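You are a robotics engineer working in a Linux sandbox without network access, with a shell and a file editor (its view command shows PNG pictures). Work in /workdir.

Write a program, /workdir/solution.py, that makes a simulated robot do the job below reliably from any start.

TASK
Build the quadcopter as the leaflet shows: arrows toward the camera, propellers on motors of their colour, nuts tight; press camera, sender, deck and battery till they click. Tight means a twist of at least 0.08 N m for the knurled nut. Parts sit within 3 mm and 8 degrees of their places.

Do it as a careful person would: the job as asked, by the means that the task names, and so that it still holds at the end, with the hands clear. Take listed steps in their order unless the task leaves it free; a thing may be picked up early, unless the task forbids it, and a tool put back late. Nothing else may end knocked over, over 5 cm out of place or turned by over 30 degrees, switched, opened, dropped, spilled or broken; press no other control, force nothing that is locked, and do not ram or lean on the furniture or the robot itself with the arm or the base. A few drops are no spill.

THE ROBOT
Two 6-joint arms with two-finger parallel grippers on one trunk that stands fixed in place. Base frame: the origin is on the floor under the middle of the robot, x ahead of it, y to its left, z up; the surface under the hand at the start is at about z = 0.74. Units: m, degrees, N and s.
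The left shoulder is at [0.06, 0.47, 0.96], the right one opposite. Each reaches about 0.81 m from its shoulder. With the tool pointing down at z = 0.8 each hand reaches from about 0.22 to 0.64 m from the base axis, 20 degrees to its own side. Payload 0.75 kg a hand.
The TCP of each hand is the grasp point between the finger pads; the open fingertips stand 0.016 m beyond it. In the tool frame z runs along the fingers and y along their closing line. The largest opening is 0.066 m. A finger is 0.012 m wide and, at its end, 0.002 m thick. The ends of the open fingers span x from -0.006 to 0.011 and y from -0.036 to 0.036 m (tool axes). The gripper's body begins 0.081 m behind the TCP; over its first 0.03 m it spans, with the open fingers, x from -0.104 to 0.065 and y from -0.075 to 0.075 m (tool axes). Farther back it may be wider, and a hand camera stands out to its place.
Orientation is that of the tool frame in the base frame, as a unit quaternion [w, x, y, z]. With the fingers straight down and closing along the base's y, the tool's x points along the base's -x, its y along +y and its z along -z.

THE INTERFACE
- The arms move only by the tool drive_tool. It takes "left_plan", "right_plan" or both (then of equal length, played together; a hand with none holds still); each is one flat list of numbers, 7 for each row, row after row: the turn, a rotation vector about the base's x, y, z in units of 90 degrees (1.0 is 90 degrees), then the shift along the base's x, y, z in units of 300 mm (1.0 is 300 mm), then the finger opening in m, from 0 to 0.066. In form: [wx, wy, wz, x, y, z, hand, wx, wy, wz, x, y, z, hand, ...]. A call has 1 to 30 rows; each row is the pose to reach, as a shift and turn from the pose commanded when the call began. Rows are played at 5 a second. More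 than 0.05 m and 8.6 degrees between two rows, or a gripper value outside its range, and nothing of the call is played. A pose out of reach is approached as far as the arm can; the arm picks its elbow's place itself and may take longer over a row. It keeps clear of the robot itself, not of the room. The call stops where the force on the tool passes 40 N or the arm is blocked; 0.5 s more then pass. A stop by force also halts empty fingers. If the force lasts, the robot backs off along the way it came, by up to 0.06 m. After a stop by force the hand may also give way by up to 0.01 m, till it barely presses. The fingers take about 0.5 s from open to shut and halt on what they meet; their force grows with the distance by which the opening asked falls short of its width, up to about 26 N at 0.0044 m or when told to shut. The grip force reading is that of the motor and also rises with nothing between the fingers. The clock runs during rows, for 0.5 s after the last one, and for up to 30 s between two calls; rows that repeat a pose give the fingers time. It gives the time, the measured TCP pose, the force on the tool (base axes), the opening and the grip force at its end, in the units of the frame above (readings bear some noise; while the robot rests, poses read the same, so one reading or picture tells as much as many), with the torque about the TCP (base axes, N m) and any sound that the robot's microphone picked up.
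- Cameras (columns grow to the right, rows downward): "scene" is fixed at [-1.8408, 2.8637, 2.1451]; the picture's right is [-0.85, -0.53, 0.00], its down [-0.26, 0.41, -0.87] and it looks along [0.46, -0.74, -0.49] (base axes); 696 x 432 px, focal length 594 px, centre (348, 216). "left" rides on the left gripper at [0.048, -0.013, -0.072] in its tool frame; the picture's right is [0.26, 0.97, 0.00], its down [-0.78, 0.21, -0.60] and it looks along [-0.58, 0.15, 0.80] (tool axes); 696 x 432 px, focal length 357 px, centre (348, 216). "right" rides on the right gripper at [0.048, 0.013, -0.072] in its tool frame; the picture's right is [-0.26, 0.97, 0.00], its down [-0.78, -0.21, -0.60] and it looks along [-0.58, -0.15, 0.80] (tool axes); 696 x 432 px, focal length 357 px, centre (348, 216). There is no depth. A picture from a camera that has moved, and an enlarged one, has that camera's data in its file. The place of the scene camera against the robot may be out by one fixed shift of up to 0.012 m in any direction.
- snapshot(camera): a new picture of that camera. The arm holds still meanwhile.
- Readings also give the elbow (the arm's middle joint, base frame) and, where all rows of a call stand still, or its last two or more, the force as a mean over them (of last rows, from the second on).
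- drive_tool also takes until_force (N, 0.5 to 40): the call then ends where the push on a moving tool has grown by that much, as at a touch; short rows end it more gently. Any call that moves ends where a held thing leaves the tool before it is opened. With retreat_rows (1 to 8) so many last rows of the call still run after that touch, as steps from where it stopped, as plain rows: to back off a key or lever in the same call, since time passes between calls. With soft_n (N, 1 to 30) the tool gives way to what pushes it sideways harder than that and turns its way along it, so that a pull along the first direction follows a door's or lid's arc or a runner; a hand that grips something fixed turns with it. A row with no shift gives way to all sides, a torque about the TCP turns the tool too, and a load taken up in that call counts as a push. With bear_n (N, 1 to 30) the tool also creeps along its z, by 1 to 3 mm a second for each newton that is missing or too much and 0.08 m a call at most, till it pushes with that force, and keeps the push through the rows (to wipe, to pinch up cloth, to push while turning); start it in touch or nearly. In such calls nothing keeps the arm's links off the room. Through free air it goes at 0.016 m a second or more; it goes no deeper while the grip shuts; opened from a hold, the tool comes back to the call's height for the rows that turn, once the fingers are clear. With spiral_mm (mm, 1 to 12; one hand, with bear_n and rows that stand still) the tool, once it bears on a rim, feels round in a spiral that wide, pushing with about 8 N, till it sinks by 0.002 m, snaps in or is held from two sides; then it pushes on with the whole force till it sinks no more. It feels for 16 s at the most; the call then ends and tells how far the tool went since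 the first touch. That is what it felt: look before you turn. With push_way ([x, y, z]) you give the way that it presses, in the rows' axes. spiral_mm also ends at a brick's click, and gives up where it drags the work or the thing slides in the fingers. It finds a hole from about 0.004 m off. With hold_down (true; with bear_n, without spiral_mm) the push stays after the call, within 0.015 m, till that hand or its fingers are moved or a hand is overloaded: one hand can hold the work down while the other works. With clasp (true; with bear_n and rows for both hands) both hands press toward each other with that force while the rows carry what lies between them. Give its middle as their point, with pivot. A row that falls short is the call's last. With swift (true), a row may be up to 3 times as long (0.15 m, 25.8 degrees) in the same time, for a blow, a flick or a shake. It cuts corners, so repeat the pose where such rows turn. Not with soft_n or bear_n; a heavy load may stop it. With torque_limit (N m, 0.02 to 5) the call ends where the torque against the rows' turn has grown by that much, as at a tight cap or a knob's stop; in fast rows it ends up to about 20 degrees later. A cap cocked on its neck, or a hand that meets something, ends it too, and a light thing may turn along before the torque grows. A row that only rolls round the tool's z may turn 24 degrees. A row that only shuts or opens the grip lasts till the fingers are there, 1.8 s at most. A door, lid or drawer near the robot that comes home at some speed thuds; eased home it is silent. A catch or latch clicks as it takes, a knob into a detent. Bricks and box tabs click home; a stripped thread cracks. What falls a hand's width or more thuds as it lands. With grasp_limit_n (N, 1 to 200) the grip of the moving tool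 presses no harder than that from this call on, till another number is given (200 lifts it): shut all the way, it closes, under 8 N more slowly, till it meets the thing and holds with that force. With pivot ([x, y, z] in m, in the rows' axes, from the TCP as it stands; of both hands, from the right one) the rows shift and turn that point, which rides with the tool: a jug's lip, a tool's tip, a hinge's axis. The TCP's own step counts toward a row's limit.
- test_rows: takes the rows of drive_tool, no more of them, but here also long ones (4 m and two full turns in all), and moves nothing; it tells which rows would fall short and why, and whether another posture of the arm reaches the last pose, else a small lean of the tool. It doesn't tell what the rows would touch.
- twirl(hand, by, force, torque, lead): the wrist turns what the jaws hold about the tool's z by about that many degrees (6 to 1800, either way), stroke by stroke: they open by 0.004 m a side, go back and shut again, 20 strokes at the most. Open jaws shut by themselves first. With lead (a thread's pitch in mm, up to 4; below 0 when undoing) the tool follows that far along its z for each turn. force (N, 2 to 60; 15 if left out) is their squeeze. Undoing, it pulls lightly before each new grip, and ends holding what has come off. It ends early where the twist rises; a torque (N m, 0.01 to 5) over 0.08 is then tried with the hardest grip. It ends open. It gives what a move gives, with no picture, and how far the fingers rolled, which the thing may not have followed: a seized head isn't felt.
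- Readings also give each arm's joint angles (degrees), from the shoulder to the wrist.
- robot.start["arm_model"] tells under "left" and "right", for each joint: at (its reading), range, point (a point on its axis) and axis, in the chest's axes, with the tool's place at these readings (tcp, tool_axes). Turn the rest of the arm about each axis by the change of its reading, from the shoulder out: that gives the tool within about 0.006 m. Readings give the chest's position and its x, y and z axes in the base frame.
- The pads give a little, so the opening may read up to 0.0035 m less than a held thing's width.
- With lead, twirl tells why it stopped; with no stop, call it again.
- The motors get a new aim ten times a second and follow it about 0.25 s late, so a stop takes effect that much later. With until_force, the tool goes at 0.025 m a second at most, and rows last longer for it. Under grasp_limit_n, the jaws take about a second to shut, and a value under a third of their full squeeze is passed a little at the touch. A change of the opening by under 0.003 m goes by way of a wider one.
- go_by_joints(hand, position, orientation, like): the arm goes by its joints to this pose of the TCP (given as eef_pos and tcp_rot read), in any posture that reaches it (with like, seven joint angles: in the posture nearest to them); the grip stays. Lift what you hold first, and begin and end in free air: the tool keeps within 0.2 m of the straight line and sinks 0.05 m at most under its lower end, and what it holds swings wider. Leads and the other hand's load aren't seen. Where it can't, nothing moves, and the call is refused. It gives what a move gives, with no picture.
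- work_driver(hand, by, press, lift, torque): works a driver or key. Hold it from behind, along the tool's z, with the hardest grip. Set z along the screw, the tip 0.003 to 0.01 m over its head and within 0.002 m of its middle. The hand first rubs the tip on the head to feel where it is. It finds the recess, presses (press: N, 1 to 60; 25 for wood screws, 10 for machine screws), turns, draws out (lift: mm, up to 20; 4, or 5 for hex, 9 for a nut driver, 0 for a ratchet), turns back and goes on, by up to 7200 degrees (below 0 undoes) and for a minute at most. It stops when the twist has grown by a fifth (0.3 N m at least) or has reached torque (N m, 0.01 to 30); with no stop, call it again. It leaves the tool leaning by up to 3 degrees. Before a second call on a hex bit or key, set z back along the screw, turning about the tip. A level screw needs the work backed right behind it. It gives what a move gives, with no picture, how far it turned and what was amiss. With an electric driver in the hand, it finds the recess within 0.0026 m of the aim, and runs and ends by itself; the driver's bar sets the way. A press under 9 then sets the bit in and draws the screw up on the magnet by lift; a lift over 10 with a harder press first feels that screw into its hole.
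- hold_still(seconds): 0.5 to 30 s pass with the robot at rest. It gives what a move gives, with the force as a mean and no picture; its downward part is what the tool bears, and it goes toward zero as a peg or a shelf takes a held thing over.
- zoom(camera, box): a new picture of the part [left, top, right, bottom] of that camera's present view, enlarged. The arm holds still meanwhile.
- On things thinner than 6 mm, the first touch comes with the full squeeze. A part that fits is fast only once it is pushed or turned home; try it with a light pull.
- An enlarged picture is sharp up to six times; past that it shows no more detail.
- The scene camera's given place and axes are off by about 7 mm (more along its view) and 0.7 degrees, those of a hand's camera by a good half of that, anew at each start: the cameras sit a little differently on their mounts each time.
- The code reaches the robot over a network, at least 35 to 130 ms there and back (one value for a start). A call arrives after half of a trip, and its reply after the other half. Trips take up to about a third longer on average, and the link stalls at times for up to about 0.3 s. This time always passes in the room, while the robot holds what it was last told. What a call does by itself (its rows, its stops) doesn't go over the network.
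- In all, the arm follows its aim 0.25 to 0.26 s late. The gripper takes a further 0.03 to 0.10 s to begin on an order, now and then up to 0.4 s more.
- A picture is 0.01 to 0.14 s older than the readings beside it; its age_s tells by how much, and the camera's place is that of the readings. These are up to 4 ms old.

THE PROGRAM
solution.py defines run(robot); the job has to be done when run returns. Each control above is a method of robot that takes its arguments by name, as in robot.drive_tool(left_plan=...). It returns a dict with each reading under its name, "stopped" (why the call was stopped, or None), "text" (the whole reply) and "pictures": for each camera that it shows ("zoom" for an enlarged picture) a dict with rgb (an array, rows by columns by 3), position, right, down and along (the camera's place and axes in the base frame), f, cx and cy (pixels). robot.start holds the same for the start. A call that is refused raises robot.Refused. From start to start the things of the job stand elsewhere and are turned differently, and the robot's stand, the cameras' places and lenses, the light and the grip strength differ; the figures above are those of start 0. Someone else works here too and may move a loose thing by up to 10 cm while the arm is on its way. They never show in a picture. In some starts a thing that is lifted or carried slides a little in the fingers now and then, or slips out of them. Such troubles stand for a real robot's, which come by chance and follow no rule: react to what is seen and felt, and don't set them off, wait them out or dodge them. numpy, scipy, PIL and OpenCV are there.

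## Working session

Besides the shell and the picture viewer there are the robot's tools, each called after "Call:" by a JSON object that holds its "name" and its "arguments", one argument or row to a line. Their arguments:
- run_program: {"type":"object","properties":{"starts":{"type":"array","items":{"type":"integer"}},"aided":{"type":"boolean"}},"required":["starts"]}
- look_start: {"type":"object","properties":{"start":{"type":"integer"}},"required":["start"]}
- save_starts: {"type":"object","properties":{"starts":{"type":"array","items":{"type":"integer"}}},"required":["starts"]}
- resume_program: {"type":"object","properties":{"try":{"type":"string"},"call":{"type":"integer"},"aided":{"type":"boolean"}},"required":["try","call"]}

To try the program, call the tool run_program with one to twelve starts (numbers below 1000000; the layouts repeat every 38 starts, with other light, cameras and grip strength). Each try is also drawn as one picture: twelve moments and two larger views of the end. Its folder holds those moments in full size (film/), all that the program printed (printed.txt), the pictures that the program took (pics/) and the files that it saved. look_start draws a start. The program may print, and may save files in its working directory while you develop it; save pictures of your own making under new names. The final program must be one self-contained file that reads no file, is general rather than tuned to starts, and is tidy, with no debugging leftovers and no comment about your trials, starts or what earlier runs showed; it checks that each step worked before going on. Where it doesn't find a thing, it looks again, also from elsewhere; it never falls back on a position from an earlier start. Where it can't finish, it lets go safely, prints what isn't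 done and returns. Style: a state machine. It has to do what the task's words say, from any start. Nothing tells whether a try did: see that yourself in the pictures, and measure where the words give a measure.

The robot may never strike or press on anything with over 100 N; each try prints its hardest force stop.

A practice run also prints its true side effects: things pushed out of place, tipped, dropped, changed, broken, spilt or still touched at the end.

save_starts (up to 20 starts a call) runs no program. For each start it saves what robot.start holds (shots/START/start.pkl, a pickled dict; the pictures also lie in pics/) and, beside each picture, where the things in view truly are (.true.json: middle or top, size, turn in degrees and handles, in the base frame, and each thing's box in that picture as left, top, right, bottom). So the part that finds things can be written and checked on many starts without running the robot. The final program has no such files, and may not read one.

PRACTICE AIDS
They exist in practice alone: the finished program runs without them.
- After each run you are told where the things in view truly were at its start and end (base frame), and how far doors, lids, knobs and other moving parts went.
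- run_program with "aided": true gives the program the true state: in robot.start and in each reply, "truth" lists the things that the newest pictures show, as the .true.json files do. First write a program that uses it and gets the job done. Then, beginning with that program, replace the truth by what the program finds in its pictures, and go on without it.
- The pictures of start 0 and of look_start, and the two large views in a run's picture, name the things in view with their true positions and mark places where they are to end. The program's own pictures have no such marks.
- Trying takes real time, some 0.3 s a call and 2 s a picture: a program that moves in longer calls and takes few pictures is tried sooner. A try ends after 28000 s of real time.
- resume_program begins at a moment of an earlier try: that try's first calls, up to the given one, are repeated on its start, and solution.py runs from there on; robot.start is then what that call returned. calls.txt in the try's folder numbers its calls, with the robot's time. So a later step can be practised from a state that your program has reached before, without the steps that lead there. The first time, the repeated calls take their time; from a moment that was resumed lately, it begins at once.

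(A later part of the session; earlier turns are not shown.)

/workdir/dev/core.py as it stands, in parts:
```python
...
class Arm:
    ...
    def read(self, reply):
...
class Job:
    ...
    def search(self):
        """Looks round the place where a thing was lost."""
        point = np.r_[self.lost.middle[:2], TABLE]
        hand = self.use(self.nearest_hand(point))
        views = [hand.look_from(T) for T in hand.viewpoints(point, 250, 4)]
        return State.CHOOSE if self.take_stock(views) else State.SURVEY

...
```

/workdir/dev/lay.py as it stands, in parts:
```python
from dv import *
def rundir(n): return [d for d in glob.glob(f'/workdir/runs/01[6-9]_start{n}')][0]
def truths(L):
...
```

```bash
cd /workdir; cat src/d_vision.py src/g_calib.py; cat src/f_find.py
```

```text
# ---------------------------------------------------------------------------- pictures

WOOD_COLOUR = np.array([196.0, 150.0, 101.0])


def ramp(value, zero, one):
    return np.clip((value - zero) / (one - zero), 0, 1)


def colour_table():
    """How well each of 64 ** 3 white-balanced colours suits each material."""
    level = (np.arange(64, dtype=np.float32) * 4 + 2) / 255
    rgb = np.stack(np.meshgrid(level, level, level, indexing='ij'), -1).reshape(1, -1, 3)
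    hue, sat, val = cv2.cvtColor(rgb, cv2.COLOR_RGB2HSV)[0].T

    def tint(low, high, soft, pale):
        off = np.abs(wrapped(hue - (low + high) / 2)) - (high - low) / 2
        return ramp(off, soft, 0) * ramp(sat, pale - 0.12, pale) * ramp(sat * val, 0.03, 0.08)

    plain = np.maximum(ramp(sat, 0.4, 0.25), ramp(val, 0.35, 0.2))
    return np.array([np.ones_like(hue), np.ones_like(hue), np.ones_like(hue),
                     plain * ramp(val, 0.95, 0.6), plain, plain * ramp(val, 0.2, 0.4),
                     tint(-14, 6, 6, 0.4), tint(9, 23, 5, 0.52), tint(44, 62, 6, 0.45),
                     tint(85, 150, 15, 0.3), tint(205, 238, 10, 0.38), tint(258, 335, 14, 0.3),
                     tint(26, 39, 5, 0.33)], np.float32)


SUITS = colour_table()


def suits(material, rgb):
    """How well colours suit a material, from 0 to 1."""
    level = rgb.astype(np.int32) >> 2
    return SUITS[material, level[..., 0] << 12 | level[..., 1] << 6 | level[..., 2]]


def white_balance(pictures):
    """Channel gains that give the table's wood its usual hue."""
    rgb = np.concatenate([p[::4, ::4].reshape(-1, 3) for p in pictures]).astype(np.float32)
    hue, sat, val = cv2.cvtColor(rgb[None] / 255, cv2.COLOR_RGB2HSV)[0].T
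    wood = (hue > 20) & (hue < 44) & (sat > 0.3) & (val > 0.35) & (val < 0.97)
    if wood.sum() < 200:
        return np.ones(3)
    gain = np.median(WOOD_COLOUR / rgb[wood].clip(1) * rgb[wood, 1:2], axis=0)
    return gain / gain[1]


class View:
    """A hand camera's picture with that camera's pose (x right, y down, z along the view)."""

    def __init__(self, picture, gain, mount, tool, fingers=None):
        self.f, self.centre = picture['f'], np.array([picture['cx'], picture['cy']]) - 0.5
        self.rgb = cv2.convertScaleAbs(
            cv2.GaussianBlur(picture['rgb'] * np.float32(gain), (0, 0), 0.7))
        self.size = np.array(self.rgb.shape[1::-1])
        self.mount, self.fingers = mount, fingers
        self.move(tool)

    def move(self, tool):
        self.tool, self.T = tool, tool @ self.mount
        self.eye = self.T[:3, 3]

    def project(self, points):
        local = (np.asarray(points, float) - self.eye) @ self.T[:3, :3]
        depth = np.maximum(local[..., 2], 1e-3)
        return self.centre + self.f * local[..., :2] / depth[..., None], depth

    def rays(self, pixels):
        flat = (np.asarray(pixels, float) - self.centre) / self.f
        return flat @ self.T[:3, :2].T + self.T[:3, 2]

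    def on_plane(self, pixels, z):
        rays = self.rays(pixels)
        return self.eye + rays * (z - self.eye[2]) / np.minimum(rays[..., 2:], -1e-3)

    def inside(self, pixels, margin=4):
        return ((pixels > margin) & (pixels < self.size - 1 - margin)).all(-1)

    def clear(self, points):
        """Which points are in the picture and not behind the fingers."""
        pixels, depth = self.project(points)
        free = self.inside(pixels)
        if self.fingers:
            free[free] = self.fingers.cast(self.tool, self.eye, self.rays(pixels[free]))[0] > depth[free]
        return free

    def at(self, pixels):
        """The colours of the nearest pixels."""
        whole = np.clip(np.rint(pixels), 0, self.size - 1).astype(np.int32)
        return self.rgb.reshape(-1, 3)[whole[..., 1] * self.size[0] + whole[..., 0]]


# ---------------------------------------------------------------------------- fitting shapes

def edge_worth(inner, outer, step, inner_colour, outer_colour):
    """How much a colour step looks like the edge between an inner and an outer material."""
    size = np.sqrt((step ** 2).sum(-1))
    worth = size ** 2 / (size ** 2 + 22.0 ** 2)
    worth = worth * (0.03 + suits(inner, inner_colour)) * (0.1 + 0.9 * suits(outer, outer_colour))
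    worth *= 1 - 0.85 * ((inner >= RED) & (outer == ANY)) * suits(inner, outer_colour)
    brighter = ((inner == DARK) & (outer == ANY) | (outer == WHITE) & (inner != WHITE)
                | (inner == DARK) & (outer == GREY))
    darker = (inner == WHITE) & (outer != WHITE) & (outer != ANY)
    rise = step.sum(-1)
    return worth * np.where(brighter & (rise < 0) | darker & (rise > 0), 0.25, 1)


class Outline:
    """The edges of a shape that a view should show, with the materials on their two sides."""

    def __init__(self, shape, T, view, others=(), most=900):
        self.view = view
        eye = apply(inv(T), view.eye)
        samples, solid = shape.edges(eye)
        facing = np.einsum('nkj,nj->nk', samples[:, 2:], eye - samples[:, 0]).max(1) > 0
        pixels, depth = view.project(apply(T, samples[:, 0]))
        index = np.flatnonzero(facing & view.inside(pixels))
        if len(index):
            share = min(view.f / np.median(depth[index]) / 1.5, 1.6 * most / len(index))
            index = index[(np.arange(len(index)) * share) % 1 < share]
        samples, solid, pixels, depth = samples[index], solid[index], pixels[index], depth[index]
        self.points, self.tangents = samples[:, 0], samples[:, 1]
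        normal = self.place(T)[1]
        rays = view.rays(np.concatenate([pixels - 0.6 * normal, pixels + 0.6 * normal]))
        hit, which, material, face = shape.cast(T, view.eye, rays)
        for other, place in others:
            d, _, m, _ = other.cast(place, view.eye, rays)
            nearer = d < hit - 0.05
            hit[nearer], which[nearer], material[nearer] = d[nearer], -2, m[nearer]
        hit, which, material = hit.reshape(2, -1), which.reshape(2, -1), material.reshape(2, -1)
        face = face.reshape(2, -1, 3)
        slack = 0.3 + 3.0 * depth / view.f
        own = (which == solid) & (np.abs(hit - depth) < 1.5 + slack)
        hidden = ((which != solid) & (hit < depth - slack)).any(0)
        flush = (material[0] == material[1]) & ((face[0] * face[1]).sum(1) > 0.9)
        keep = own.any(0) & ~hidden & ~flush & view.clear(apply(T, self.points))
        keep &= (material != DARK).any(0)
        self.index, self.solid, self.points = index[keep], solid[keep], self.points[keep]
        self.tangents = np.where(own[0, :, None], self.tangents, -self.tangents)[keep]
        self.inner, self.outer = np.where(own[0], material, material[::-1])[:, keep]
        lit = np.where(own[0], face @ T[2, :3], face[::-1] @ T[2, :3])[:, keep].clip(0)
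        faint = (self.inner == self.outer) | (self.inner == METAL) | (self.inner == WHITE)
        contrast = np.where(self.inner == self.outer, np.abs(lit[0] - lit[1]), lit[0])
        self.weight = np.where(faint, 0.35 + 0.65 * contrast, 1.0)

    def place(self, T):
        """Pixels, outward normals and depths of the samples with the shape at T."""
        pixels, depth = self.view.project(apply(T, self.points))
        along = unit(self.view.project(apply(T, self.points + 0.05 * self.tangents))[0] - pixels)
        return pixels, along[:, ::-1] * [1, -1], depth

    def scores(self, T, shifts, gap=2.0, most=160):
        """The mean edge worth for each shift of the outline in the picture."""
        some = slice(None, None, len(self.points) // most + 1)
        pixels, normal, _ = self.place(T)
        a = self.view.at((pixels - gap * normal)[some, None] + shifts)
        b = self.view.at((pixels + gap * normal)[some, None] + shifts)
        worth = edge_worth(self.inner[some, None], self.outer[some, None], np.float32(b) - a, a, b)
        return self.weight[some] @ worth / (self.weight[some].sum() + 3)

    def measure(self, T, reach):
        """Finds the candidate edges across each sample."""
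        self.pixels, self.normal, _ = self.place(T)
        steps = np.arange(-reach - 2, reach + 3)
        line = self.pixels[:, None] + steps[:, None] * self.normal[:, None]
        along = (self.normal[:, ::-1] * [1, -1])[:, None]
        rgb = sum(np.float32(cv2.remap(self.view.rgb, np.float32(line + k * along), None,
                                       cv2.INTER_CUBIC, borderMode=cv2.BORDER_REPLICATE))
                  for k in (-1, 0, 1)) / 3
        colour = self.view.at(line)
        step = rgb[:, 2:] - rgb[:, :-2]
        size = np.linalg.norm(step, axis=2)
        before, here, after = size[:, :-2], size[:, 1:-1], size[:, 2:]
        peak = (here >= before) & (here > after)
        self.offsets = steps[2:-2] + peak * 0.5 * (after - before) / np.maximum(
            2 * here - before - after, 1e-6)
        self.worth = peak * edge_worth(self.inner[:, None], self.outer[:, None], step[:, 1:-1],
                                       colour[:, :-4], colour[:, 4:])
        self.worth *= np.sqrt(here / (cv2.dilate(here, np.ones((1, 7))) + 1e-6))

    def residuals(self, T, width):
        """Distance to the likeliest edge, its weight and the Jacobian, for each sample."""
        world = apply(T, self.points)
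        pixels, depth = self.view.project(world)
        miss = self.offsets - ((pixels - self.pixels) * self.normal).sum(1, keepdims=True)
        likely = self.worth * np.exp(-0.5 * (miss / width) ** 2)
        rows, best = np.arange(len(miss)), likely.argmax(1)
        slant = -((pixels - self.view.centre) * self.normal).sum(1) / self.view.f
        pull = np.c_[self.normal, slant] @ self.view.T[:3, :3].T * (self.view.f / depth)[:, None]
        jacobian = np.c_[np.radians(np.cross(world - T[:3, 3], pull)), pull]
        return miss[rows, best], likely[rows, best] * self.weight, jacobian


class Fit:
    """A fitted pose, its covariance, the share of the expected edges found, and their number."""

    def __init__(self, T, cov, quality=0.0, support=0.0, outlines=()):
        self.T, self.cov, self.quality, self.support = T, cov, quality, support
        self.outlines = outlines


def refine(shape, T, views, prior, cov, others=(), rounds=((6, 3.0, 1.5), (3, 1.2, 0.8))):
    """Slides a shape (or one for each view) from T onto the edges, under a Gaussian prior."""
    stiffness = np.linalg.inv(cov)
    shapes = shape if isinstance(shape, list) else [shape] * len(views)
    result = Fit(T, cov)
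    for reach, wide, narrow in rounds:
        outlines = [Outline(s, T, view, others) for s, view in zip(shapes, views)]
        outlines = [o for o in outlines if len(o.points) > 5]
        if not outlines:
            return Fit(T, cov)
        for outline in outlines:
            outline.measure(T, reach)
        for width in np.geomspace(wide, narrow, 6):
            miss, weight, J = map(np.concatenate, zip(*[o.residuals(T, width) for o in outlines]))
            trust = weight / width ** 2
            H = J.T @ (J * trust[:, None]) + stiffness
            T = nudged(T, np.linalg.solve(H, J.T @ (trust * miss)
                                          + stiffness @ difference(prior, T)))
        expected = sum(o.weight.sum() for o in outlines)
        result = Fit(T, np.linalg.inv(H), weight.sum() / (expected + 3), weight.sum(), outlines)
    return result


def sweep(shape, guesses, view, cov, reach, others=()):
    """Shifts each guessed pose over the picture by up to reach mm; the best come first."""
    found = []
    for T in guesses:
        outline = Outline(shape, T, view, others, most=250)
        if len(outline.points) < 8:
            continue
        middle = apply(T, outline.points.mean(0))
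        pixel, depth = view.project(middle)
        span = reach * view.f / depth
        pitch = max(2.0, span / 12)
        line = np.arange(-np.ceil(span / pitch), np.ceil(span / pitch) + 1) * pitch
        shifts = np.stack(np.meshgrid(line, line), -1).reshape(-1, 2)
        shifts = shifts[np.linalg.norm(shifts, axis=1) <= span + pitch]
        score = outline.scores(T, shifts, gap=0.5 + 0.75 * pitch)
        score *= 1 - 0.1 * (shifts ** 2).sum(1) / (span + pitch) ** 2
        J = (view.project(middle + np.eye(3))[0] - pixel).T
        move = cov[3:, 3:] @ J.T @ np.linalg.solve(J @ cov[3:, 3:] @ J.T, shifts[score.argmax()])
        found.append((score.max(), shifted(T, move), T))
    return sorted(found, key=lambda item: -item[0])


def locate(shape, guesses, views, cov, reach, others=(), tries=2):
    """The best fit of a shape near any of the guessed poses."""
    best = Fit(guesses[0], cov)
    for _, T, guess in sweep(shape, guesses, views[0], cov, reach, others)[:tries]:
        fit = refine(shape, T, views, guess, cov, others)
        if fit.quality > best.quality:
            best = fit
    return best
# ---------------------------------------------------------------------------- calibration

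class Calibration:
    """Finds the joints' zero offsets that make all sightings of the frame agree."""

    def __init__(self, arms):
        self.arms, self.sightings, self.places = arms, [], []

    def add(self, view, fit):
        if not self.places:
            self.places.append(np.array([yaw_of(fit.T), fit.T[0, 3], fit.T[1, 3]]))
        weight = np.linalg.cholesky(np.linalg.inv(4 * fit.cov + spread(0.15, 0.15, 0.35, 0.35))).T
        self.sightings.append((view.hand, view.q, inv(view.T) @ fit.T, weight,
                               len(self.places) - 1))
        self.solve()

    def place(self, index=-1):
        yaw, x, y = self.places[index]
        return pose([x, y, TABLE], rz(yaw))

    def solve(self):
        size = 12 + 3 * len(self.places)
        stiffness = np.r_[np.tile([1.0, 1, 1, 2.5, 2.5, 2.5], 2) ** -2, np.full(size - 12, 1e-6)]
        for tolerance in (1e3, 1e3, 30, 10, 5, 5):
            offsets = np.concatenate([self.arms[hand].offsets for hand in HANDS])
            H, pull = np.diag(stiffness), -stiffness * np.r_[offsets, np.zeros(size - 12)]
            self.misses = []
            for hand, q, seen, weight, index in self.sightings:
                arm, first = self.arms[hand], 6 * HANDS.index(hand)
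                T = forward(hand, q + arm.offsets) @ arm.mount @ seen
                J = np.zeros((6, size))
                J[:, first:first + 6] = jacobian(hand, q + arm.offsets, T[:3, 3])
                J[2:5, 12 + 3 * index:15 + 3 * index] = -np.eye(3)
                self.misses.append(difference(self.place(index), T))
                J, miss = weight @ J, weight @ self.misses[-1]
                trust = 1 / (1 + miss @ miss / tolerance ** 2)
                H, pull = H + trust * J.T @ J, pull + trust * J.T @ miss
            step = np.linalg.solve(H, pull)
            for hand, change in zip(HANDS, step[:12].reshape(2, 6)):
                self.arms[hand].offsets = self.arms[hand].offsets + change
            self.places = list(self.places + step[12:].reshape(-1, 3))
        self.doubt = np.sqrt(np.diag(np.linalg.inv(H)))[:12].reshape(2, 6)
# ---------------------------------------------------------------------------- finding things

class Blob:
    """A patch of one colour, measured as if it lay flat at height z."""

    def __init__(self, outline, z):
        middle, sides, _ = cv2.minAreaRect(np.float32(outline[:, :2]))
        self.middle = np.r_[middle, z]
        self.length, self.width = max(sides), min(sides)


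def morph(image, operation, size):
    return cv2.morphologyEx(image, operation, np.ones((size, size), np.uint8))


def outlines(mask):
    contours = cv2.findContours(np.uint8(mask), cv2.RETR_EXTERNAL, cv2.CHAIN_APPROX_SIMPLE)[0]
    return [contour[:, 0] for contour in contours]


def ring(inner, outer):
    radius = np.hypot(*np.mgrid[-int(outer):int(outer) + 1, -int(outer):int(outer) + 1])
    return np.uint8((radius >= inner) & (radius <= outer))


def ring_mean(image, inner, outer):
    return cv2.filter2D(np.float32(image), -1, ring(inner, outer) / ring(inner, outer).sum())


def spots(view, material, z):
    """Marks without a colour: a hole in an even grey ring, or a white block by a black lens."""
    half = int(1.4 * (view.eye[2] - z))
    corner = view.eye[:2] - half
    lens = np.array([[view.f, 0, view.centre[0]], [0, view.f, view.centre[1]], [0, 0, 1]])
    plane = lens @ view.T[:3, :3].T @ np.array([[1, 0, -half], [0, 1, -half], [0, 0, z - view.eye[2]]])
    rgb = cv2.warpPerspective(view.rgb, plane, (2 * half,) * 2,
                              flags=cv2.INTER_LINEAR | cv2.WARP_INVERSE_MAP)
    pale = cv2.min(rgb[..., 0], cv2.min(rgb[..., 1], rgb[..., 2]))
    if material == HOLE:
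        low, high = cv2.erode(pale, ring(5, 6)), cv2.dilate(pale, ring(5, 6))
        mask = (pale < np.float32(0.8) * low) & (low > np.float32(0.8) * high) & (low > 45)
        mask &= ring_mean(morph(pale, cv2.MORPH_GRADIENT, 3) > 10, 7.8, 8.8) > 0.55
        mask &= ring_mean(suits(GREY, rgb), 4, 7) > 0.5
    else:
        low = cv2.erode(pale, ring(0, 5))
        mask = (low > np.float32(1.06) * cv2.dilate(low, ring(16, 18))) & (suits(WHITE, rgb) > 0.5)
        mask &= cv2.erode(cv2.blur(rgb[..., 0], (5, 5)), ring(12, 16)) < np.float32(0.42) * low
    return [Blob(outline + corner, z) for outline in outlines(morph(np.uint8(mask), cv2.MORPH_DILATE, 3))]


def blobs(view, material, z, close=5):
    if material in (HOLE, WHITE):
        found = spots(view, material, z)
    else:
        mask = morph(np.uint8(suits(material, view.rgb) > 0.5), cv2.MORPH_OPEN, 2)
        found = [Blob(view.on_plane(outline, z), z)
                 for outline in outlines(morph(mask, cv2.MORPH_CLOSE, close))
                 if cv2.contourArea(outline) > 12]
    return [b for b in found if 180 < b.middle[0] < 850 and abs(b.middle[1]) < 750]


def marks(kind, views):
    """The points where the sight lines to a kind's colour patches meet, likeliest first."""
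    z = TABLE + 8 + kind.mark[2]
    lines = [(i, view.eye, b.middle) for i, view in enumerate(views)
             for b in blobs(view, kind.colour, z) if kind.sizes[0] < b.length < kind.sizes[1]
             and unit(view.eye - b.middle)[2] > 0.55]
    if not lines:
        return
    source, eyes, middles = map(np.array, zip(*lines))
    levels = TABLE + np.arange(2.0, 70, 2)
    points = eyes + (middles - eyes) * ((levels[:, None] - eyes[:, 2]) / (z - eyes[:, 2]))[..., None]
    radius = 2.5 + 0.1 * kind.sizes[1]
    votes = np.outer(0.2 - np.abs(levels - z) / 500, np.ones(len(lines)))
    for level, vote in zip(points, votes):
        a, b = cKDTree(level).query_pairs(radius, output_type='ndarray').T
        worth = (1 - np.linalg.norm(level[a] - level[b], axis=1) / radius) * (source[a] != source[b])
        np.add.at(vote, np.r_[a, b], np.r_[worth, worth])
    while votes.any():
        level, line = np.unravel_index(votes.argmax(), votes.shape)
        members = np.linalg.norm(points[level] - points[level, line], axis=1) < radius
        votes[:, members] = 0
        yield np.median(points[level, members], axis=0)


def best_views(views, point, radius, count):
    """The views that show the surroundings of a point best. Straight from above, things glare."""
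    around = point + radius * np.array([(0, 0, 0), *[(0.6 * i, 0.6 * j, 0) for i, j in CORNERS]])
    worth = [view.clear(around).mean() ** 2 * (1 - 2 * abs(unit(view.eye - point)[2] - 0.9))
             for view in views]
    return [views[i] for i in np.argsort(worth)[::-1][:count] if worth[i] > 0.1]


def agreement(shape, poses, views):
    """For each of some poses that fill the same room, how many pixels have the right colour."""
    total = np.zeros(len(poses))
    for view in views:
        pixels = view.project(apply(poses[0], shape.corners))[0]
        grid = np.stack(np.meshgrid(*np.linspace(pixels.min(0), pixels.max(0), 50).T), -1)
        grid = grid[view.clear(view.on_plane(grid, poses[0][2, 3]))]
        materials = np.array([shape.cast(T, view.eye, view.rays(grid))[2] for T in poses])
        telling = (materials > METAL).all(0)
        total += suits(materials[:, telling], view.at(grid[telling])).sum(1)
    return total


def fit_part(kind, point, views):
    """The best fit of a part, lying in any way, whose mark is at this point."""
    views = best_views(views, point, kind.shape.radius, 8)
    best, cov = Fit(pose(point), None), spread(kind.lean, 10, 4, 4)
    for rest in kind.rests if views else ():
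        upright = rest[2, 2] > 0.5
        turns = [rz(yaw) @ rest for yaw in range(0, (kind.period or 1) if upright else 360, 12)]
        guesses = [pose(point - R @ kind.mark - 9 * UP * (kind.colour == WHITE), R) for R in turns]
        for _, T, guess in sweep(kind.shape, guesses, views[0], cov, 5)[:2 + 2 * upright]:
            fit = refine(kind.shape, T, views[:4], guess, cov, rounds=((9, 5, 2), (4, 2, 1.2)))
            if fit.quality > best.quality + 0.03 * (not upright and tilt_of(best.T) < 45):
                best = fit
    if kind.twins and best.quality:
        poses = [best.T @ pose(R=rz(yaw)) for yaw in (0, *kind.twins)]
        best.T = poses[agreement(kind.shape, poses, views).argmax()]
    return best


def fit_points(view, T, points, pixels, cov):
    """The pose near T that puts points of a shape on their pixels, and its misfit."""
    prior, stiffness = T, np.linalg.inv(cov)
    for _ in range(4):
        here = view.project(apply(T, points))[0].ravel()
        J = np.array([view.project(apply(nudged(T, 0.01 * step), points))[0].ravel() - here
                      for step in np.eye(6)]).T / 0.01 / 1.5
        miss, back = (np.ravel(pixels) - here) / 1.5, difference(prior, T)
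        T = nudged(T, np.linalg.solve(J.T @ J + stiffness, J.T @ miss + stiffness @ back))
    return T, miss @ miss + back @ stiffness @ back


def find_frame(view, cov):
    """The frame's pose from its motors and its orange cradle, and its kind."""
    motors = [(b.middle, colour) for colour in (BLUE, GREEN)
              for b in blobs(view, colour, TABLE + MOTOR_TOP - 1)
              if 20 < b.width and b.length < min(42, 1.45 * b.width)]
    cradles = [b.middle for b in blobs(view, ORANGE, TABLE + 15, 9) if 12 < b.length < 45]
    marks = np.array([(x, y, MOTOR_TOP - 1) for x, y in MOTORS] + [(0, -64, 15)])
    guesses = {}
    for (a, _), (b, _) in itertools.combinations(motors, 2):
        for i, j in itertools.permutations(range(4), 2):
            if abs(norm(b - a) / norm(marks[j] - marks[i]) - 1) > 0.2:
                continue
            R = swing(marks[j] - marks[i], b - a)
            T = pose((a + b - R @ (marks[i] + marks[j])) / 2, R)
            places = apply(T, marks)
            match = tuple((k, n) for k in range(4) for n, (p, _) in enumerate(motors)
                          if norm(p - places[k]) < 28)
            swapped = {motors[n][1] != MOTOR_COLOURS[k] for k, n in match}
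            if len(swapped) == 1 and any(norm(c - places[4]) < 25 for c in cradles):
                pixels = view.project([motors[n][0] for _, n in match])[0]
                T, misfit = fit_points(view, T, marks[[k for k, _ in match]], pixels, cov)
                guesses[match] = misfit - 30 * len(match), T, FRAMES[swapped.pop()]
    best = Fit(np.eye(4), cov), None
    for _, T, kind in sorted(guesses.values(), key=lambda guess: guess[0])[:2]:
        fit = refine(kind.shape, T, [view], T, cov, rounds=((10, 6, 3), (6, 3, 1.5), (3, 1.2, 0.8)))
        if fit.quality > best[0].quality:
            best = fit, kind
    return best


def find_mount(hand, picture):
    """The camera's true pose in the tool frame, from the outline of the open fingers."""
    fingers = Shape(finger_solids(OPEN, 0, 40, True) + finger_solids(OPEN, -0.01))
    view = View(picture, white_balance([picture['rgb']]), nominal_mount(hand), pose())
    cov = spread(0.3, 0.3, 4, 4)
    guess = sweep(fingers, [pose(view.T[:3, 2] * d) for d in (-6, 0, 6)], view, cov, 10)[0][1]
    fit = refine(fingers, guess, [view], pose(), cov,
                 rounds=((14, 7, 3), (6, 3, 1.5), (3, 1.2, 0.8)))
    return inv(fit.T) @ view.T
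```

Call:
{"name": "run_program", "arguments": {
  "starts": [0,1],
  "aided": true
}}

```text
start 0: the program ran to its end; ended at 454 s after 457 calls; force stops 0; side effects: quad deck is still touched; picture: runs/020_start0/film.png
truly, at the start (base frame, m): quadcopter frame middle [0.445, 0.056, 0.763], turned 76.0 degrees; orange stack spacer middle [0.43, 0.265, 0.753], turned -90.0 degrees; blue flight board middle [0.5, 0.265, 0.754], turned -90.0 degrees; purple standoff middle [0.499, 0.497, 0.754], turned -113.0 degrees; purple standoff middle [0.611, 0.346, 0.754], turned -101.0 degrees; blue propeller middle [0.371, -0.297, 0.756], turned -87.0 degrees; green propeller middle [0.503, -0.304, 0.756], turned -98.0 degrees; blue propeller middle [0.569, -0.308, 0.756], turned -89.0 degrees; green propeller middle [0.437, -0.301, 0.756], turned -100.0 degrees; white flight camera middle [0.413, 0.443, 0.754], turned 51.0 degrees; silver video sender middle [0.453, 0.479, 0.762], turned 118.0 degrees; top deck middle [0.51, 0.41, 0.757], turned -90.0 degrees; yellow flight battery middle [0.52, 0.335, 0.759], turned -90.0 degrees; knurled nut middle [0.587, -0.17, 0.75], turned -161.0 degrees; knurled nut middle [0.417, -0.168, 0.75], turned 177.0 degrees; knurled nut middle [0.353, -0.096, 0.746], turned 162.0 degrees
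truly, at the end (base frame, m): quadcopter frame middle [0.357, 0.04, 0.763], turned 0.0 degrees; blue propeller middle [0.371, -0.297, 0.756], turned -87.0 degrees; green propeller middle [0.503, -0.304, 0.756], turned -98.0 degrees; blue propeller middle [0.569, -0.308, 0.756], turned -89.0 degrees; green propeller middle [0.437, -0.301, 0.756], turned -100.0 degrees; top deck middle [0.296, 0.469, 1.002], turned -90.0 degrees; yellow flight battery middle [0.519, 0.335, 0.759], turned -90.0 degrees; knurled nut middle [0.587, -0.17, 0.75], turned -161.0 degrees; knurled nut middle [0.417, -0.168, 0.75], turned 177.0 degrees; knurled nut middle [0.286, -0.184, 0.746], turned -33.0 degrees; knurled nut middle [0.353, -0.096, 0.746], turned 162.0 degrees; grey electronics tray middle [0.454, 0.334, 0.747], turned -90.0 degrees; grey propeller tray middle [0.471, -0.278, 0.749], turned -93.0 degrees; yellow duster middle [0.641, -0.544, 0.757], its own corners [[0.704, -0.486, 0.744], [0.755, -0.56, 0.753], [0.523, -0.554, 0.741], [0.655, -0.481, 0.754]], 32% lying open
left 10 903s cpu 62

start 1: the program ran to its end; ended at 1119 s after 1077 calls; force stops 0; side effects: none; picture: runs/020_start1/film.png
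truly, at the start (base frame, m): quadcopter frame middle [0.378, -0.119, 0.763], turned -95.0 degrees; red power board middle [0.36, 0.115, 0.754], turned 0.0 degrees; orange stack spacer middle [0.43, 0.115, 0.753], turned -90.0 degrees; blue flight board middle [0.5, 0.115, 0.754], turned -90.0 degrees; purple standoff middle [0.279, 0.207, 0.754], turned 54.0 degrees; purple standoff middle [0.425, 0.064, 0.758], turned 77.0 degrees; purple standoff middle [0.316, 0.111, 0.758], turned -157.0 degrees; blue propeller middle [0.374, -0.451, 0.756], turned -77.0 degrees; green propeller middle [0.505, -0.436, 0.756], turned -88.0 degrees; blue propeller middle [0.57, -0.428, 0.756], turned -79.0 degrees; green propeller middle [0.439, -0.443, 0.756], turned -90.0 degrees; silver video sender middle [0.413, 0.328, 0.762], turned 4.0 degrees; top deck middle [0.564, -0.013, 0.746], turned -51.0 degrees; yellow flight battery middle [0.496, 0.185, 0.759], turned -61.0 degrees; knurled nut middle [0.501, -0.272, 0.746], turned 170.0 degrees; knurled nut middle [0.488, -0.337, 0.75], turned 83.0 degrees
truly, at the end (base frame, m): quadcopter frame middle [0.365, -0.137, 0.763], turned 177.0 degrees; purple standoff middle [0.351, -0.091, 0.765], turned -167.0 degrees; purple standoff middle [0.38, -0.185, 0.765], turned -52.0 degrees; purple standoff middle [0.384, -0.092, 0.765], turned -34.0 degrees; blue propeller middle [0.451, -0.06, 0.774], turned -5.0 degrees; green propeller middle [0.442, -0.224, 0.774], turned 177.0 degrees; blue propeller middle [0.278, -0.214, 0.774], turned -3.0 degrees; green propeller middle [0.288, -0.051, 0.774], turned 178.0 degrees; white flight camera middle [0.369, -0.068, 0.761], turned 177.0 degrees; silver video sender middle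 [0.361, -0.201, 0.773], turned 177.0 degrees; top deck middle [0.365, -0.137, 0.785], turned -3.0 degrees; yellow flight battery middle [0.496, 0.185, 0.759], turned -61.0 degrees; knurled nut middle [0.261, -0.244, 0.746], turned -144.0 degrees; knurled nut middle [0.287, -0.051, 0.784], turned -38.0 degrees; grey propeller tray middle [0.462, -0.416, 0.749], turned -84.0 degrees; grey electronics tray middle [0.455, 0.185, 0.747], turned -90.0 degrees
left 4 2445s cpu 114
```

```bash
cd /workdir; grep -v '^     ' runs/020_start0/out.txt | cut -c1-150 | awk '/^#/{printf "%s ", $0; next}{print}' | cut -c1-260
```

```text
#1 start 0s #5 survey 7s #50 calibrate 74s    offsets [-0.6  0.1  0.1  1.7 -0.3 -1. ] [ 1.5  0.4 -0.2 -3.6 -0.7 -4.5] [0.4 0.4 1.6 6.  3.3 1.6] 22 missing []
#75 choose 157s MOVE frame left cost 4.9 tilt 0 0 gaps 13.0 13.0 from [445.1  56.2 740. ] to [360.  36. 740.] spot
#75 approach 158s #77 grasp 176s #85 carry 186s #86 set_down 192s #90 release 198s #93 inspect 203s #95 choose 205s MOVE power board left cost 0.2 tilt 0 0 gaps 13.0 13.0 from [360.3 265.8 751.1] to [359.   36.6 751.8] seat
#95 approach 206s #97 grasp 209s #106 carry 220s #107 align 223s    MISFIT power board [ -0.1  -0.4   0.2   3.7  -3.3 -33. ] F [-3.   4.3  1.9] 
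#109 insert 226s    MISFIT power board [  0.   -0.2  -0.1   0.7  -0.9 -23. ] F [-3.4  4.5  1.1] 
   MISFIT power board [  0.   -0.1  -0.2   0.3  -0.2 -21.2] F [-0.1  1.5  1.8] 
   MISFIT power board [ -0.1  -0.1   0.1   0.3  -0.7 -17.5] F [-1.7  3.1  1.3] 
   MISFIT power board [  0.1   0.1   0.1  -0.3   0.3 -15.1] F [-1.4  0.9  2.1] 
   MISFIT power board [ 0.1 -0.   0.1 -0.3  0.5 -1.6] F [-0.4  0.4  6.9] 
   sounds  F [-0.4  0.4  6.9] tq [0.13, 0.15, -0.03]
#118 release 238s #121 inspect 244s #123 choose 246s MOVE spacer left cost 0.1 tilt 0 0 gaps 13.0 13.0 from [430.5 266.1 751.5] to [358.7  36.7 757. ] seat
#123 approach 247s #125 grasp 251s #134 carry 263s #135 align 269s    MISFIT spacer [  0.   -0.3   0.2   0.1   1.6 -29.9] F [ 0.5 -0.9  2.1] 
#137 insert 272s    MISFIT spacer [  0.1   0.2   0.3  -1.1   0.4 -18.2] F [1.  0.1 1.3] 
   MISFIT spacer [ -0.5  -0.3  -0.    1.   -1.2 -15.1] F [-1.5  2.   1.6] 
   MISFIT spacer [ -0.5  -0.3   0.1   0.5  -0.8 -11.5] F [-2.8  3.   2.4] 
   MISFIT spacer [ 0.  -0.3 -0.  -0.3  0.3 -1.5] F [-0.4  0.8  1.5] 
   sounds  F [-0.4  0.8  1.5] tq [0.11, 0.09, 0.0]
#144 release 282s #147 inspect 287s #149 choose 290s MOVE flight board left cost 0.2 tilt 1 0 gaps 13.0 13.0 from [499.9 266.1 752.2] to [358.6  36.8 762. ] seat
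#149 approach 290s #151 grasp 296s #160 carry 309s #161 align 314s    MISFIT flight board [  0.2   0.1   0.5   2.    0.3 -24.3] F [ 1.  -0.4  0.8] 
#163 insert 318s    MISFIT flight board [  0.1   0.    0.2   0.5   1.2 -12.9] F [-3.6  4.9  0.9] 
   MISFIT flight board [ -0.3   0.1  -0.2  -0.5  -0.6 -11.4] F [-0.7  1.5  1.2] 
   MISFIT flight board [ -0.   -0.2  -0.1   0.7   0.4 -10. ] F [-0.3  0.1  1.5] 
   MISFIT flight board [-0.2 -0.1 -0.   0.2 -0.5 -8.1] F [ 0.5 -0.8  2.2] 
   MISFIT flight board [-0.2 -0.   0.   0.  -0.1 -5.4] F [-0.7  1.5  1.6] 
   MISFIT flight board [-0.3 -0.3 -0.1 -0.   0.1 -1.4] F [-2.5  1.9  2.7] 
   sounds  F [-2.5  1.9  2.7] tq [0.12, 0.06, -0.02]
#174 release 335s #177 inspect 343s #179 choose 346s MOVE camera left cost 0.2 tilt 0 0 gaps 13.0 13.0 from [409.7 447.3 744. ] to [357.8 -26.7 751.5] seat
#179 approach 347s #181 grasp 354s #189 carry 366s #190 align 374s    MISFIT camera [  1.    0.5  -0.6   1.1  -0.7 -20.5] F [-1.6  0.6  2. ] 
#192 insert 377s    MISFIT camera [  0.1  -0.8   0.3  -0.3   0.5 -10.1] F [-5.1  7.8  0.3] 
   MISFIT camera [-0.2 -1.   0.3  0.2 -0.4 -7.5] F [ 0.6 -0.2  0.9] 
   MISFIT camera [-0.  -1.   0.3  0.1 -0.2 -5.3] F [ 0.4 -0.2  1.5] 
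   MISFIT camera [-0.4 -1.2 -0.1  0.7 -0.6 -2.6] F [-3.6  6.6  2.6] 
   MISFIT camera [-0.2 -0.8 -0.2  0.1  0.6 -0.2] F [0.2 0.  3. ] 
   sounds  F [0.2 0.  3. ] tq [0.12, 0.1, 0.0]
#201 press 390s    sounds snap F [-0.7  3.7  6.8] tq [-0.04, -0.05, -0.02]
#202 release 392s #205 inspect 399s #207 choose 401s MOVE sender left cost 3.4 tilt 5 5 gaps 8.0 8.0 from [453.7 480.4 740.1] to [359.1 100.9 751.5] seat
#207 approach 402s #209 grasp 410s #220 carry 426s #221 align 432s    MISFIT sender [  0.1   0.2   0.5   1.2   2.1 -20. ] F [ 1.6 -0.3  1.6] 
#223 insert 436s    MISFIT sender [ 0.2 -0.   0.3  0.1  1.5 -6.6] F [-0.5  0.5  2.3] 
   MISFIT sender [-0.3 -0.1 -0.5  0.  -0.7 -5.3] F [-0.4  2.5  2. ] 
   MISFIT sender [ 0.   0.2  0.1 -0.7  0.7 -4.5] F [ 0.3 -1.   0.6] 
   MISFIT sender [-0.1 -0.2 -0.5  0.9 -0.1 -3.3] F [-1.5  1.7  2.9] 
   MISFIT sender [-0.1 -0.3  0.1  0.7  0.1 -3.2] F [-4.4  5.7  7.2] 
   MISFIT sender [-0.1 -0.3  0.2  0.4  0.5 -3.1] F [-4.7  4.8  6.3] 
   MISFIT sender [-0.1 -0.3  0.2  0.3  0.6 -3.2] F [-2.7  4.3  6.8] 
   MISFIT sender [-0.3 -0.1 -0.   0.1  0.5 -3.2] F [-1.   0.9  7.2] 
   MISFIT sender [-0.1 -0.4 -0.2  0.1  0.4 -3.2] F [-1.   2.4  5.6] 
   MISFIT sender [-0.   0.1  0.2 -0.9  1.4 -3.2] F [-1.3  1.3  4.4] 
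   MISFIT sender [-0.3 -0.2 -0.1 -0.4  0.6 -3.2] F [-0.5  1.2  5.7] 
   MISFIT sender [-0.3 -0.6 -0.2 -1.  -1.  -2. ] F [0.6 0.6 3.1] 
   MISFIT sender [ 0.1 -0.8 -0.2 -1.2 -0.7 -1.8] F [ 0.7 -0.9  3.6] 
   sounds  F [ 0.7 -0.9  3.6] tq [0.11, 0.04, -0.01]
#248 press 480s    sounds snap F [-1.4  2.6 11. ] tq [-0.06, 0.05, 0.01]
#251 release 486s #254 inspect 493s #256 choose 496s MOVE standoff left cost 0.0 tilt 0 0 gaps 13.0 13.0 from [609.5 346.2 743.9] to [341.1  -8.5 751.2] seat
#256 approach 498s #258 grasp 505s #267 carry 519s #268 align 525s    MISFIT standoff [ -0.4  -0.7   0.1   3.5   1.3 -45.7] F [ 5.4 -8.1 -1.2] 
#270 insert 528s    MISFIT standoff [  0.7   0.2  -0.   -1.7   2.3 -41. ] F [ 0.7 -1.8  1.6] 
   MISFIT standoff [ -0.5  -1.3  -0.1   1.4  -2.4 -33.5] F [-4.4  6.7  0.5] 
   MISFIT standoff [ -0.7  -1.5  -0.1   1.1  -1.6 -30.3] F [-3.8  4.8  6.6] 
   MISFIT standoff [  0.9  -0.7  -0.1  -0.4   0.4 -14.4] F [ 0.9 -1.5  5.1] 
   MISFIT standoff [ 0.9  0.4 -0.2 -0.6 -0.6  0.8] F [ 1.  -1.   2.3] 
   sounds  F [ 1.  -1.   2.3] tq [0.09, 0.09, 0.02]
#279 release 546s #282 inspect 552s #284 choose 555s MOVE standoff left cost 0.0 tilt 0 0 gaps 13.0 13.0 from [500.3 498.8 740. ] to [375.6  84.3 751.5] seat
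#284 approach 556s #286 grasp 564s #295 carry 575s #296 align 581s    MISFIT standoff [  0.1  -0.1   0.2   0.   -0.6 -48.1] F [-4.3  4.1  1.1] 
#298 insert 584s    MISFIT standoff [ -0.2   0.2   0.   -2.1  -0.8 -36.8] F [-0.3  0.1  1.9] 
   MISFIT standoff [ -0.4  -0.9   0.1   1.5  -2.7 -32.3] F [-3.2  4.   0.6] 
   MISFIT standoff [ -0.4  -1.2   0.2   0.2  -0.6 -30.6] F [-1.8  1.5  5. ] 
   MISFIT standoff [  0.1  -0.8   0.5  -1.4   0.7 -12.2] F [ 1.3 -0.9  2. ] 
   MISFIT standoff [ 0.  -1.3  0.6 -1.4  0.8 -0.6] F [1.3 0.5 1.8] 
   sounds  F [1.3 0.5 1.8] tq [0.1, 0.07, 0.01]
#307 release 600s #310 inspect 605s #312 choose 608s MOVE standoff left cost 0.1 tilt 0 0 gaps 13.0 13.0 from [300.7  59.7 741.8] to [374.3  -6.9 751.2] seat
#312 approach 609s #314 grasp 613s GRASP: the fingers did not get round the standoff
#320 recover 620s #322 choose 622s MOVE standoff left cost 0.1 tilt 0 0 gaps 13.0 13.0 from [276.7 261.4 741.4] to [374.3  -6.9 751.2] seat
#322 approach 623s #324 grasp 629s #332 carry 641s #333 align 647s    MISFIT standoff [ -0.8   0.2  -0.2   1.7   0.4 -44. ] F [-4.9  6.7  0.5] 
#335 insert 651s    MISFIT standoff [  0.1  -0.   -0.2  -1.    2.7 -41.1] F [ 0.4 -2.2  1.1] 
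   MISFIT standoff [ -0.7   0.7  -0.3  -1.3  -0.1 -38.2] F [-1.7  4.4  1.2] 
   MISFIT standoff [ -1.1   0.4  -0.3  -0.4  -1.2 -34.7] F [-1.9  3.6  1. ] 
   MISFIT standoff [ -1.3  -0.2  -0.2  -0.   -0.8 -31.2] F [-1.3  1.3  2.2] 
   MISFIT standoff [ -0.7   0.2  -0.2  -0.5   1.4 -14.6] F [ 1.5 -2.3  2.2] 
   MISFIT standoff [-1.5  0.1 -0.2 -0.7  1.5  1.5] F [ 0.8 -1.7  1.8] 
   sounds  F [ 0.8 -1.7  1.8] tq [0.08, 0.08, 0.02]
#346 release 672s #349 inspect 680s #351 choose 682s MOVE standoff left cost 0.1 tilt 2 0 gaps 13.0 13.0 from [299.2  60.8 741.9] to [340.   86.  751.3] seat
#351 approach 683s #353 grasp 687s GRASP: the fingers did not get round the standoff
#357 recover 693s #359 choose 699s MOVE standoff left cost 0.1 tilt 2 0 gaps 13.0 13.0 from [299.2  61.  741.8] to [340.   86.  751.3] seat
#359 approach 699s #361 grasp 702s #369 carry 712s #370 align 716s    MISFIT standoff [ -0.6   0.2   0.1   0.6  -1.2 -47.8] F [ 0.5 -0.7  1.9] 
#372 insert 719s    MISFIT standoff [ -0.3   0.2   0.2   1.3  -0.3 -35.7] F [0.  0.7 1.9] 
   MISFIT standoff [ -0.7   0.4   0.2   1.1  -1.  -33.5] F [-2.8  3.4  5.2] 
   MISFIT standoff [ -0.5   0.6   0.1   0.5  -0.4 -33.3] F [-0.5  1.1  9.3] 
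   MISFIT standoff [ -0.4   0.7   0.1   0.4  -0.1 -33.3] F [0.  1.6 8.8] 
   MISFIT standoff [ -0.5   0.7   0.1   0.2  -0.  -33.2] F [0.3 1.1 8.4] 
   MISFIT standoff [ -0.5   0.8   0.1   0.1   0.1 -33.2] F [-1.5  1.6  6.3] 
   MISFIT standoff [ -0.2   0.5   0.    0.5  -0.  -33.1] F [-0.6  2.2  4. ] 
   MISFIT standoff [ -0.1   0.7  -0.   -0.2   0.5 -33.1] F [-1.   1.5  6.4] 
   MISFIT standoff [ -0.6   0.3  -0.1   0.1  -2.  -31.3] F [-0.1  1.4  2. ] 
   MISFIT standoff [ -0.4   0.6  -0.   -0.7  -0.5 -15.5] F [-0.1 -1.1  5.4] 
   MISFIT standoff [ 0.2  1.5  0.1 -0.8  1.4 -2.2] F [-0.3 -1.5  3.4] 
   MISFIT standoff [ 0.2  1.5  0.  -0.7  1.5 -1.4] F [ 0.3 -1.1  2.9] 
   sounds  F [ 0.3 -1.1  2.9] tq [-0.04, -0.1, -0.04]
#395 release 763s #398 inspect 769s #400 choose 771s MOVE deck left cost 0.1 tilt 0 0 gaps 13.0 13.0 from [510.5 411.3 749.9] to [356.8  40.4 779.5] seat
#400 approach 772s #402 grasp 780s #411 carry 791s #412 align 798s    MISFIT deck [  0.3  -0.4   0.2  -1.5  -0.  -26.5] F [-0.5 -0.1  0.6] 
#414 insert 801s    MISFIT deck [-0.1 -0.3  0.1 -0.6 -1.1 -8. ] F [-0.4  1.2  1.4] 
   MISFIT deck [ 0.2 -0.4 -3.4  7.3 -1.1 -6.4] F [-0.5 -0.1  2. ] 
INSERT: the deck does not go in
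#417 recover 804s #418 choose 806s MOVE deck left cost 0.1 tilt 0 0 gaps 0.0 13.0 from [358.2  39.4 806.4] to [364.2  38.7 779.6] seat
#418 carry 806s #419 align 808s ALIGN: the frame is not where it was
#420 recover 809s #421 choose 811s #421 search 811s #429 choose 834s MOVE deck left cost 0.1 tilt 10 0 gaps 0.0 13.0 from [289.2 -52.8 839.7] to [356.1  42.9 779. ] seat
#429 carry 834s #430 align 840s ALIGN: the frame is not where it was
#431 recover 841s #432 choose 843s #432 search 843s #440 choose 866s MOVE deck left cost 0.1 tilt 10 0 gaps 0.0 13.0 from [281.1 -47.4 841.6] to [355.7  40.3 779. ] seat
#440 carry 866s #441 align 873s    MISFIT deck [  0.    0.1  -2.8   2.4   4.7 -25.4] F [-0.7  1.1  0.9] 
   MISFIT deck [ -0.2  -0.1   0.5  -1.    0.9 -14.9] F [ 0.2 -1.3  1. ] 
#445 insert 878s    MISFIT deck [ -0.    0.    1.9  -0.6  -1.6 -10.5] F [ 1.4 -3.2  1.2] 
   MISFIT deck [ 0.1 -0.3 -0.1  1.9  5.3 -8. ] F [-0.7  2.7  1.5] 
INSERT: the deck does not go in
#448 recover 883s #449 choose 885s MOVE deck left cost 0.1 tilt 0 0 gaps 0.0 13.0 from [352.9  42.6 803. ] to [353.8  49.9 779. ] seat
#449 carry 885s #450 align 886s    MISFIT deck [  0.2   0.1  -2.    0.4  -1.6 -25.9] F [0.5 0.9 0.1] 
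#452 insert 889s    MISFIT deck [ -4.6   0.6  -5.1   9.6  -2.1 -11.2] F [-3.1  4.6  6.1] 
INSERT: the deck does not go in
#453 recover 890s #454 choose 893s MOVE deck left cost 0.1 tilt 0 5 gaps 0.0 13.0 from [353.4  48.3 804.7] to [363.7  45.1 779.6] seat
#454 carry 893s #455 align 895s ALIGN: the frame is not where it was
#456 recover 897s #457 choose 899s #457 finish 899s Not done: deck, blue propeller, green propeller, blue propeller, green propeller, nut, nut, nut, nut, battery
```

```bash
cd /workdir; cat > dev/sm.py <<'E'
"""sm.py run_dir... [-v]: one line per move; without -v only the unusual ones"""
import sys,re,glob
v='-v' in sys.argv
for a in [x for x in sys.argv[1:] if x[0]!='-']:
  for d in sorted(glob.glob('/workdir/runs/'+a+('' if 'start' in a else '_*'))):
    L=open(d+'/out.txt').read().split('\n'); out=[]; cur=None; last=None
    def new(t,n):
        global cur
        cur=dict(t=t,n=n,ins=0,notes=[],last='',snap=''); out.append(cur)
    new('begin',0); n=0; t=0
    for l in L:
        m=re.match(r'#(\d+) (\w+) (\d+)s',l)
        if m:
            n=int(m[1]); t=m[3]; last=m[2]
            if m[2] in('screw','check','finish'): new(m[2],n)
            elif m[2] in('search','drag','push') or m[2]=='survey' and n>10: cur['notes'].append(f'{m[2]}#{n}')
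        elif l.startswith('MOVE'):
            m=re.match(r'MOVE (.*) (left|right) cost (\S+) tilt (\S+) (\S+) gaps (\S+) (\S+) .* (\w+)$',l)
            new(f'{m[1]} {m[2][0]} {m[8]} t{m[4]}/{m[5]} g{float(m[6]):.0f}/{float(m[7]):.0f}',n)
        elif 'MISFIT' in l: cur['ins']+=1; cur['last']=re.sub(r'\s+',' ',re.search(r'\[.*?\]',l)[0])
        elif l.startswith('   sounds'): cur['snap']=l.split('F')[0][9:].strip()
        elif l.startswith('   NOTE'): cur['last']+=l[7:]
        elif l.startswith('   ') and 'File' not in l or not l: pass
        else: cur['notes'].append(f'{l[:90]}#{n}')
    print('==',d[14:],f'{n} calls {t}s moves {len(out)}')
    for c in out:
        if v or c['notes'] or c['ins']>10: print(f" #{c['n']} {c['t']}",f"n{c['ins']}" if c['ins'] else '',c['last'],c['snap'],' | '.join(c['notes']))
E
python dev/sm.py 020_start1 -v
```

```text
== 020_start1 1077 calls 2437s moves 32
 #0 begin    
 #75 frame r spot t0/0 g13/13    
 #95 power board l seat t15/15 g8/13 n8 [-0.6 0.1 -0. -0. 0.2 -1.7]  
 #131 spacer l seat t15/15 g13/13 n6 [ 0.1 0.2 -0.2 0.1 -0.2 -0.2]  
 #159 flight board l spot t4/5 g13/13    
 #180 flight board r seat t0/0 g13/13 n6 [-0.2 0.1 0. -0.2 -0.4 -1.4]  
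 #209 camera r seat t0/0 g13/13 n5 [ 0.1 -1. 0. 0.1 0.9 0. ] snap 
 #235 sender l seat t10/10 g13/13 n8 [-0.2 0.2 -0. 0.1 -0.2 -1.7] snap 
 #270 standoff l seat t5/5 g13/13 n7 [-0.2 -0.6 -0.2 0.5 2.5 0.6]  
 #298 standoff l seat t5/5 g13/13    GRASP: the fingers did not get round the standoff#300
 #308 standoff l seat t4/5 g13/13    GRASP: the fingers did not get round the standoff#310
 #318 standoff l seat t4/5 g13/13 n6 [ 1. 1.2 0. -2.5 1.4 -0.5]  
 #344 frame r spot t0/0 g13/13    
 #366 standoff l seat t15/15 g13/13 n6 [ 0.2 0.1 0. 0.3 -0.7 -1.1]  
 #395 standoff l seat t20/20 g13/13 n8 [ 2. 0.3 0.6 -2. 3.1 -0.2]  
 #426 deck r seat t21/20 g13/13 n10 [-0.6 0.6 0.1 -0.3 -0.3 -1.3] snap 
 #464 blue propeller r seat t0/0 g13/13 n6 [-0.5 -0.5 0.1 -0. 0.3 -1.4]  
 #492 green propeller r seat t0/0 g13/13 n13 [ 0.9 -0.4 -0.2 0.2 0. -1.1]  
 #534 green propeller r seat t1/0 g13/13 n11 [ 0.8 -0. -0.2 -0.2 -0.2 -0.4]  
 #570 blue propeller r seat t1/0 g13/13 n16 [-1.4 0.2 -0.1 -0. -0.4 -1.1]  
 #616 nut r seat t0/0 g13/13 n8 [ 0.5 0.6 0.1 0.3 0.7 -0.7]  INSPECT: the nut is not where it was#646 | search#649
 #657 nut r seat t0/0 g13/13 n4 [ 0.6 -0.3 -0.1 0.6 0.8 -1. ]  INSPECT: the nut is not where it was#677 | search#680 | survey#688
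 #734 nut r seat t0/0 g13/13 n4 [ 0.1 -1.6 0.3 0.5 0.4 -0.8]  INSPECT: the nut is not where it was#754 | search#757
 #765 nut r seat t0/1 g13/13 n4 [ 0.5 -0.2 0.1 -0.2 -0.4 -0.6]  
 #788 screw    
 #852 nut r seat t15/15 g13/13 n4 [ 0.5 -1.1 -0.3 1.7 0.6 -1. ]  INSPECT: the nut is not where it was#873 | search#876
 #884 nut r seat t10/10 g13/13 n5 [ 2.8 0.4 -0.2 0.5 0.7 -0.3]  INSPECT: the nut does not sit in its place#908
 #911 nut r seat t1/1 g13/13 n6 [ 0.8 -1.5 0.3 0.8 1.1 -1.7]  INSPECT: the nut does not sit in its place#935
 #938 nut r seat t1/0 g13/13 n11 [ 0.1 1.1 -0.3 0.4 0.5 -1.4]  INSPECT: the nut is not where it was#974 | search#977
 #985 nut r seat t5/5 g8/13 n6 [-0.6 0. -0.5 0.3 0.9 -1.6]  INSPECT: the nut is not where it was#1011 | search#1014 | survey#1022
 #1068 nut r seat t40/40 g5/13    GRASP: the fingers did not get round the nut#1070
 #1077 finish    Not done: nut, nut, nut, battery#1077
```

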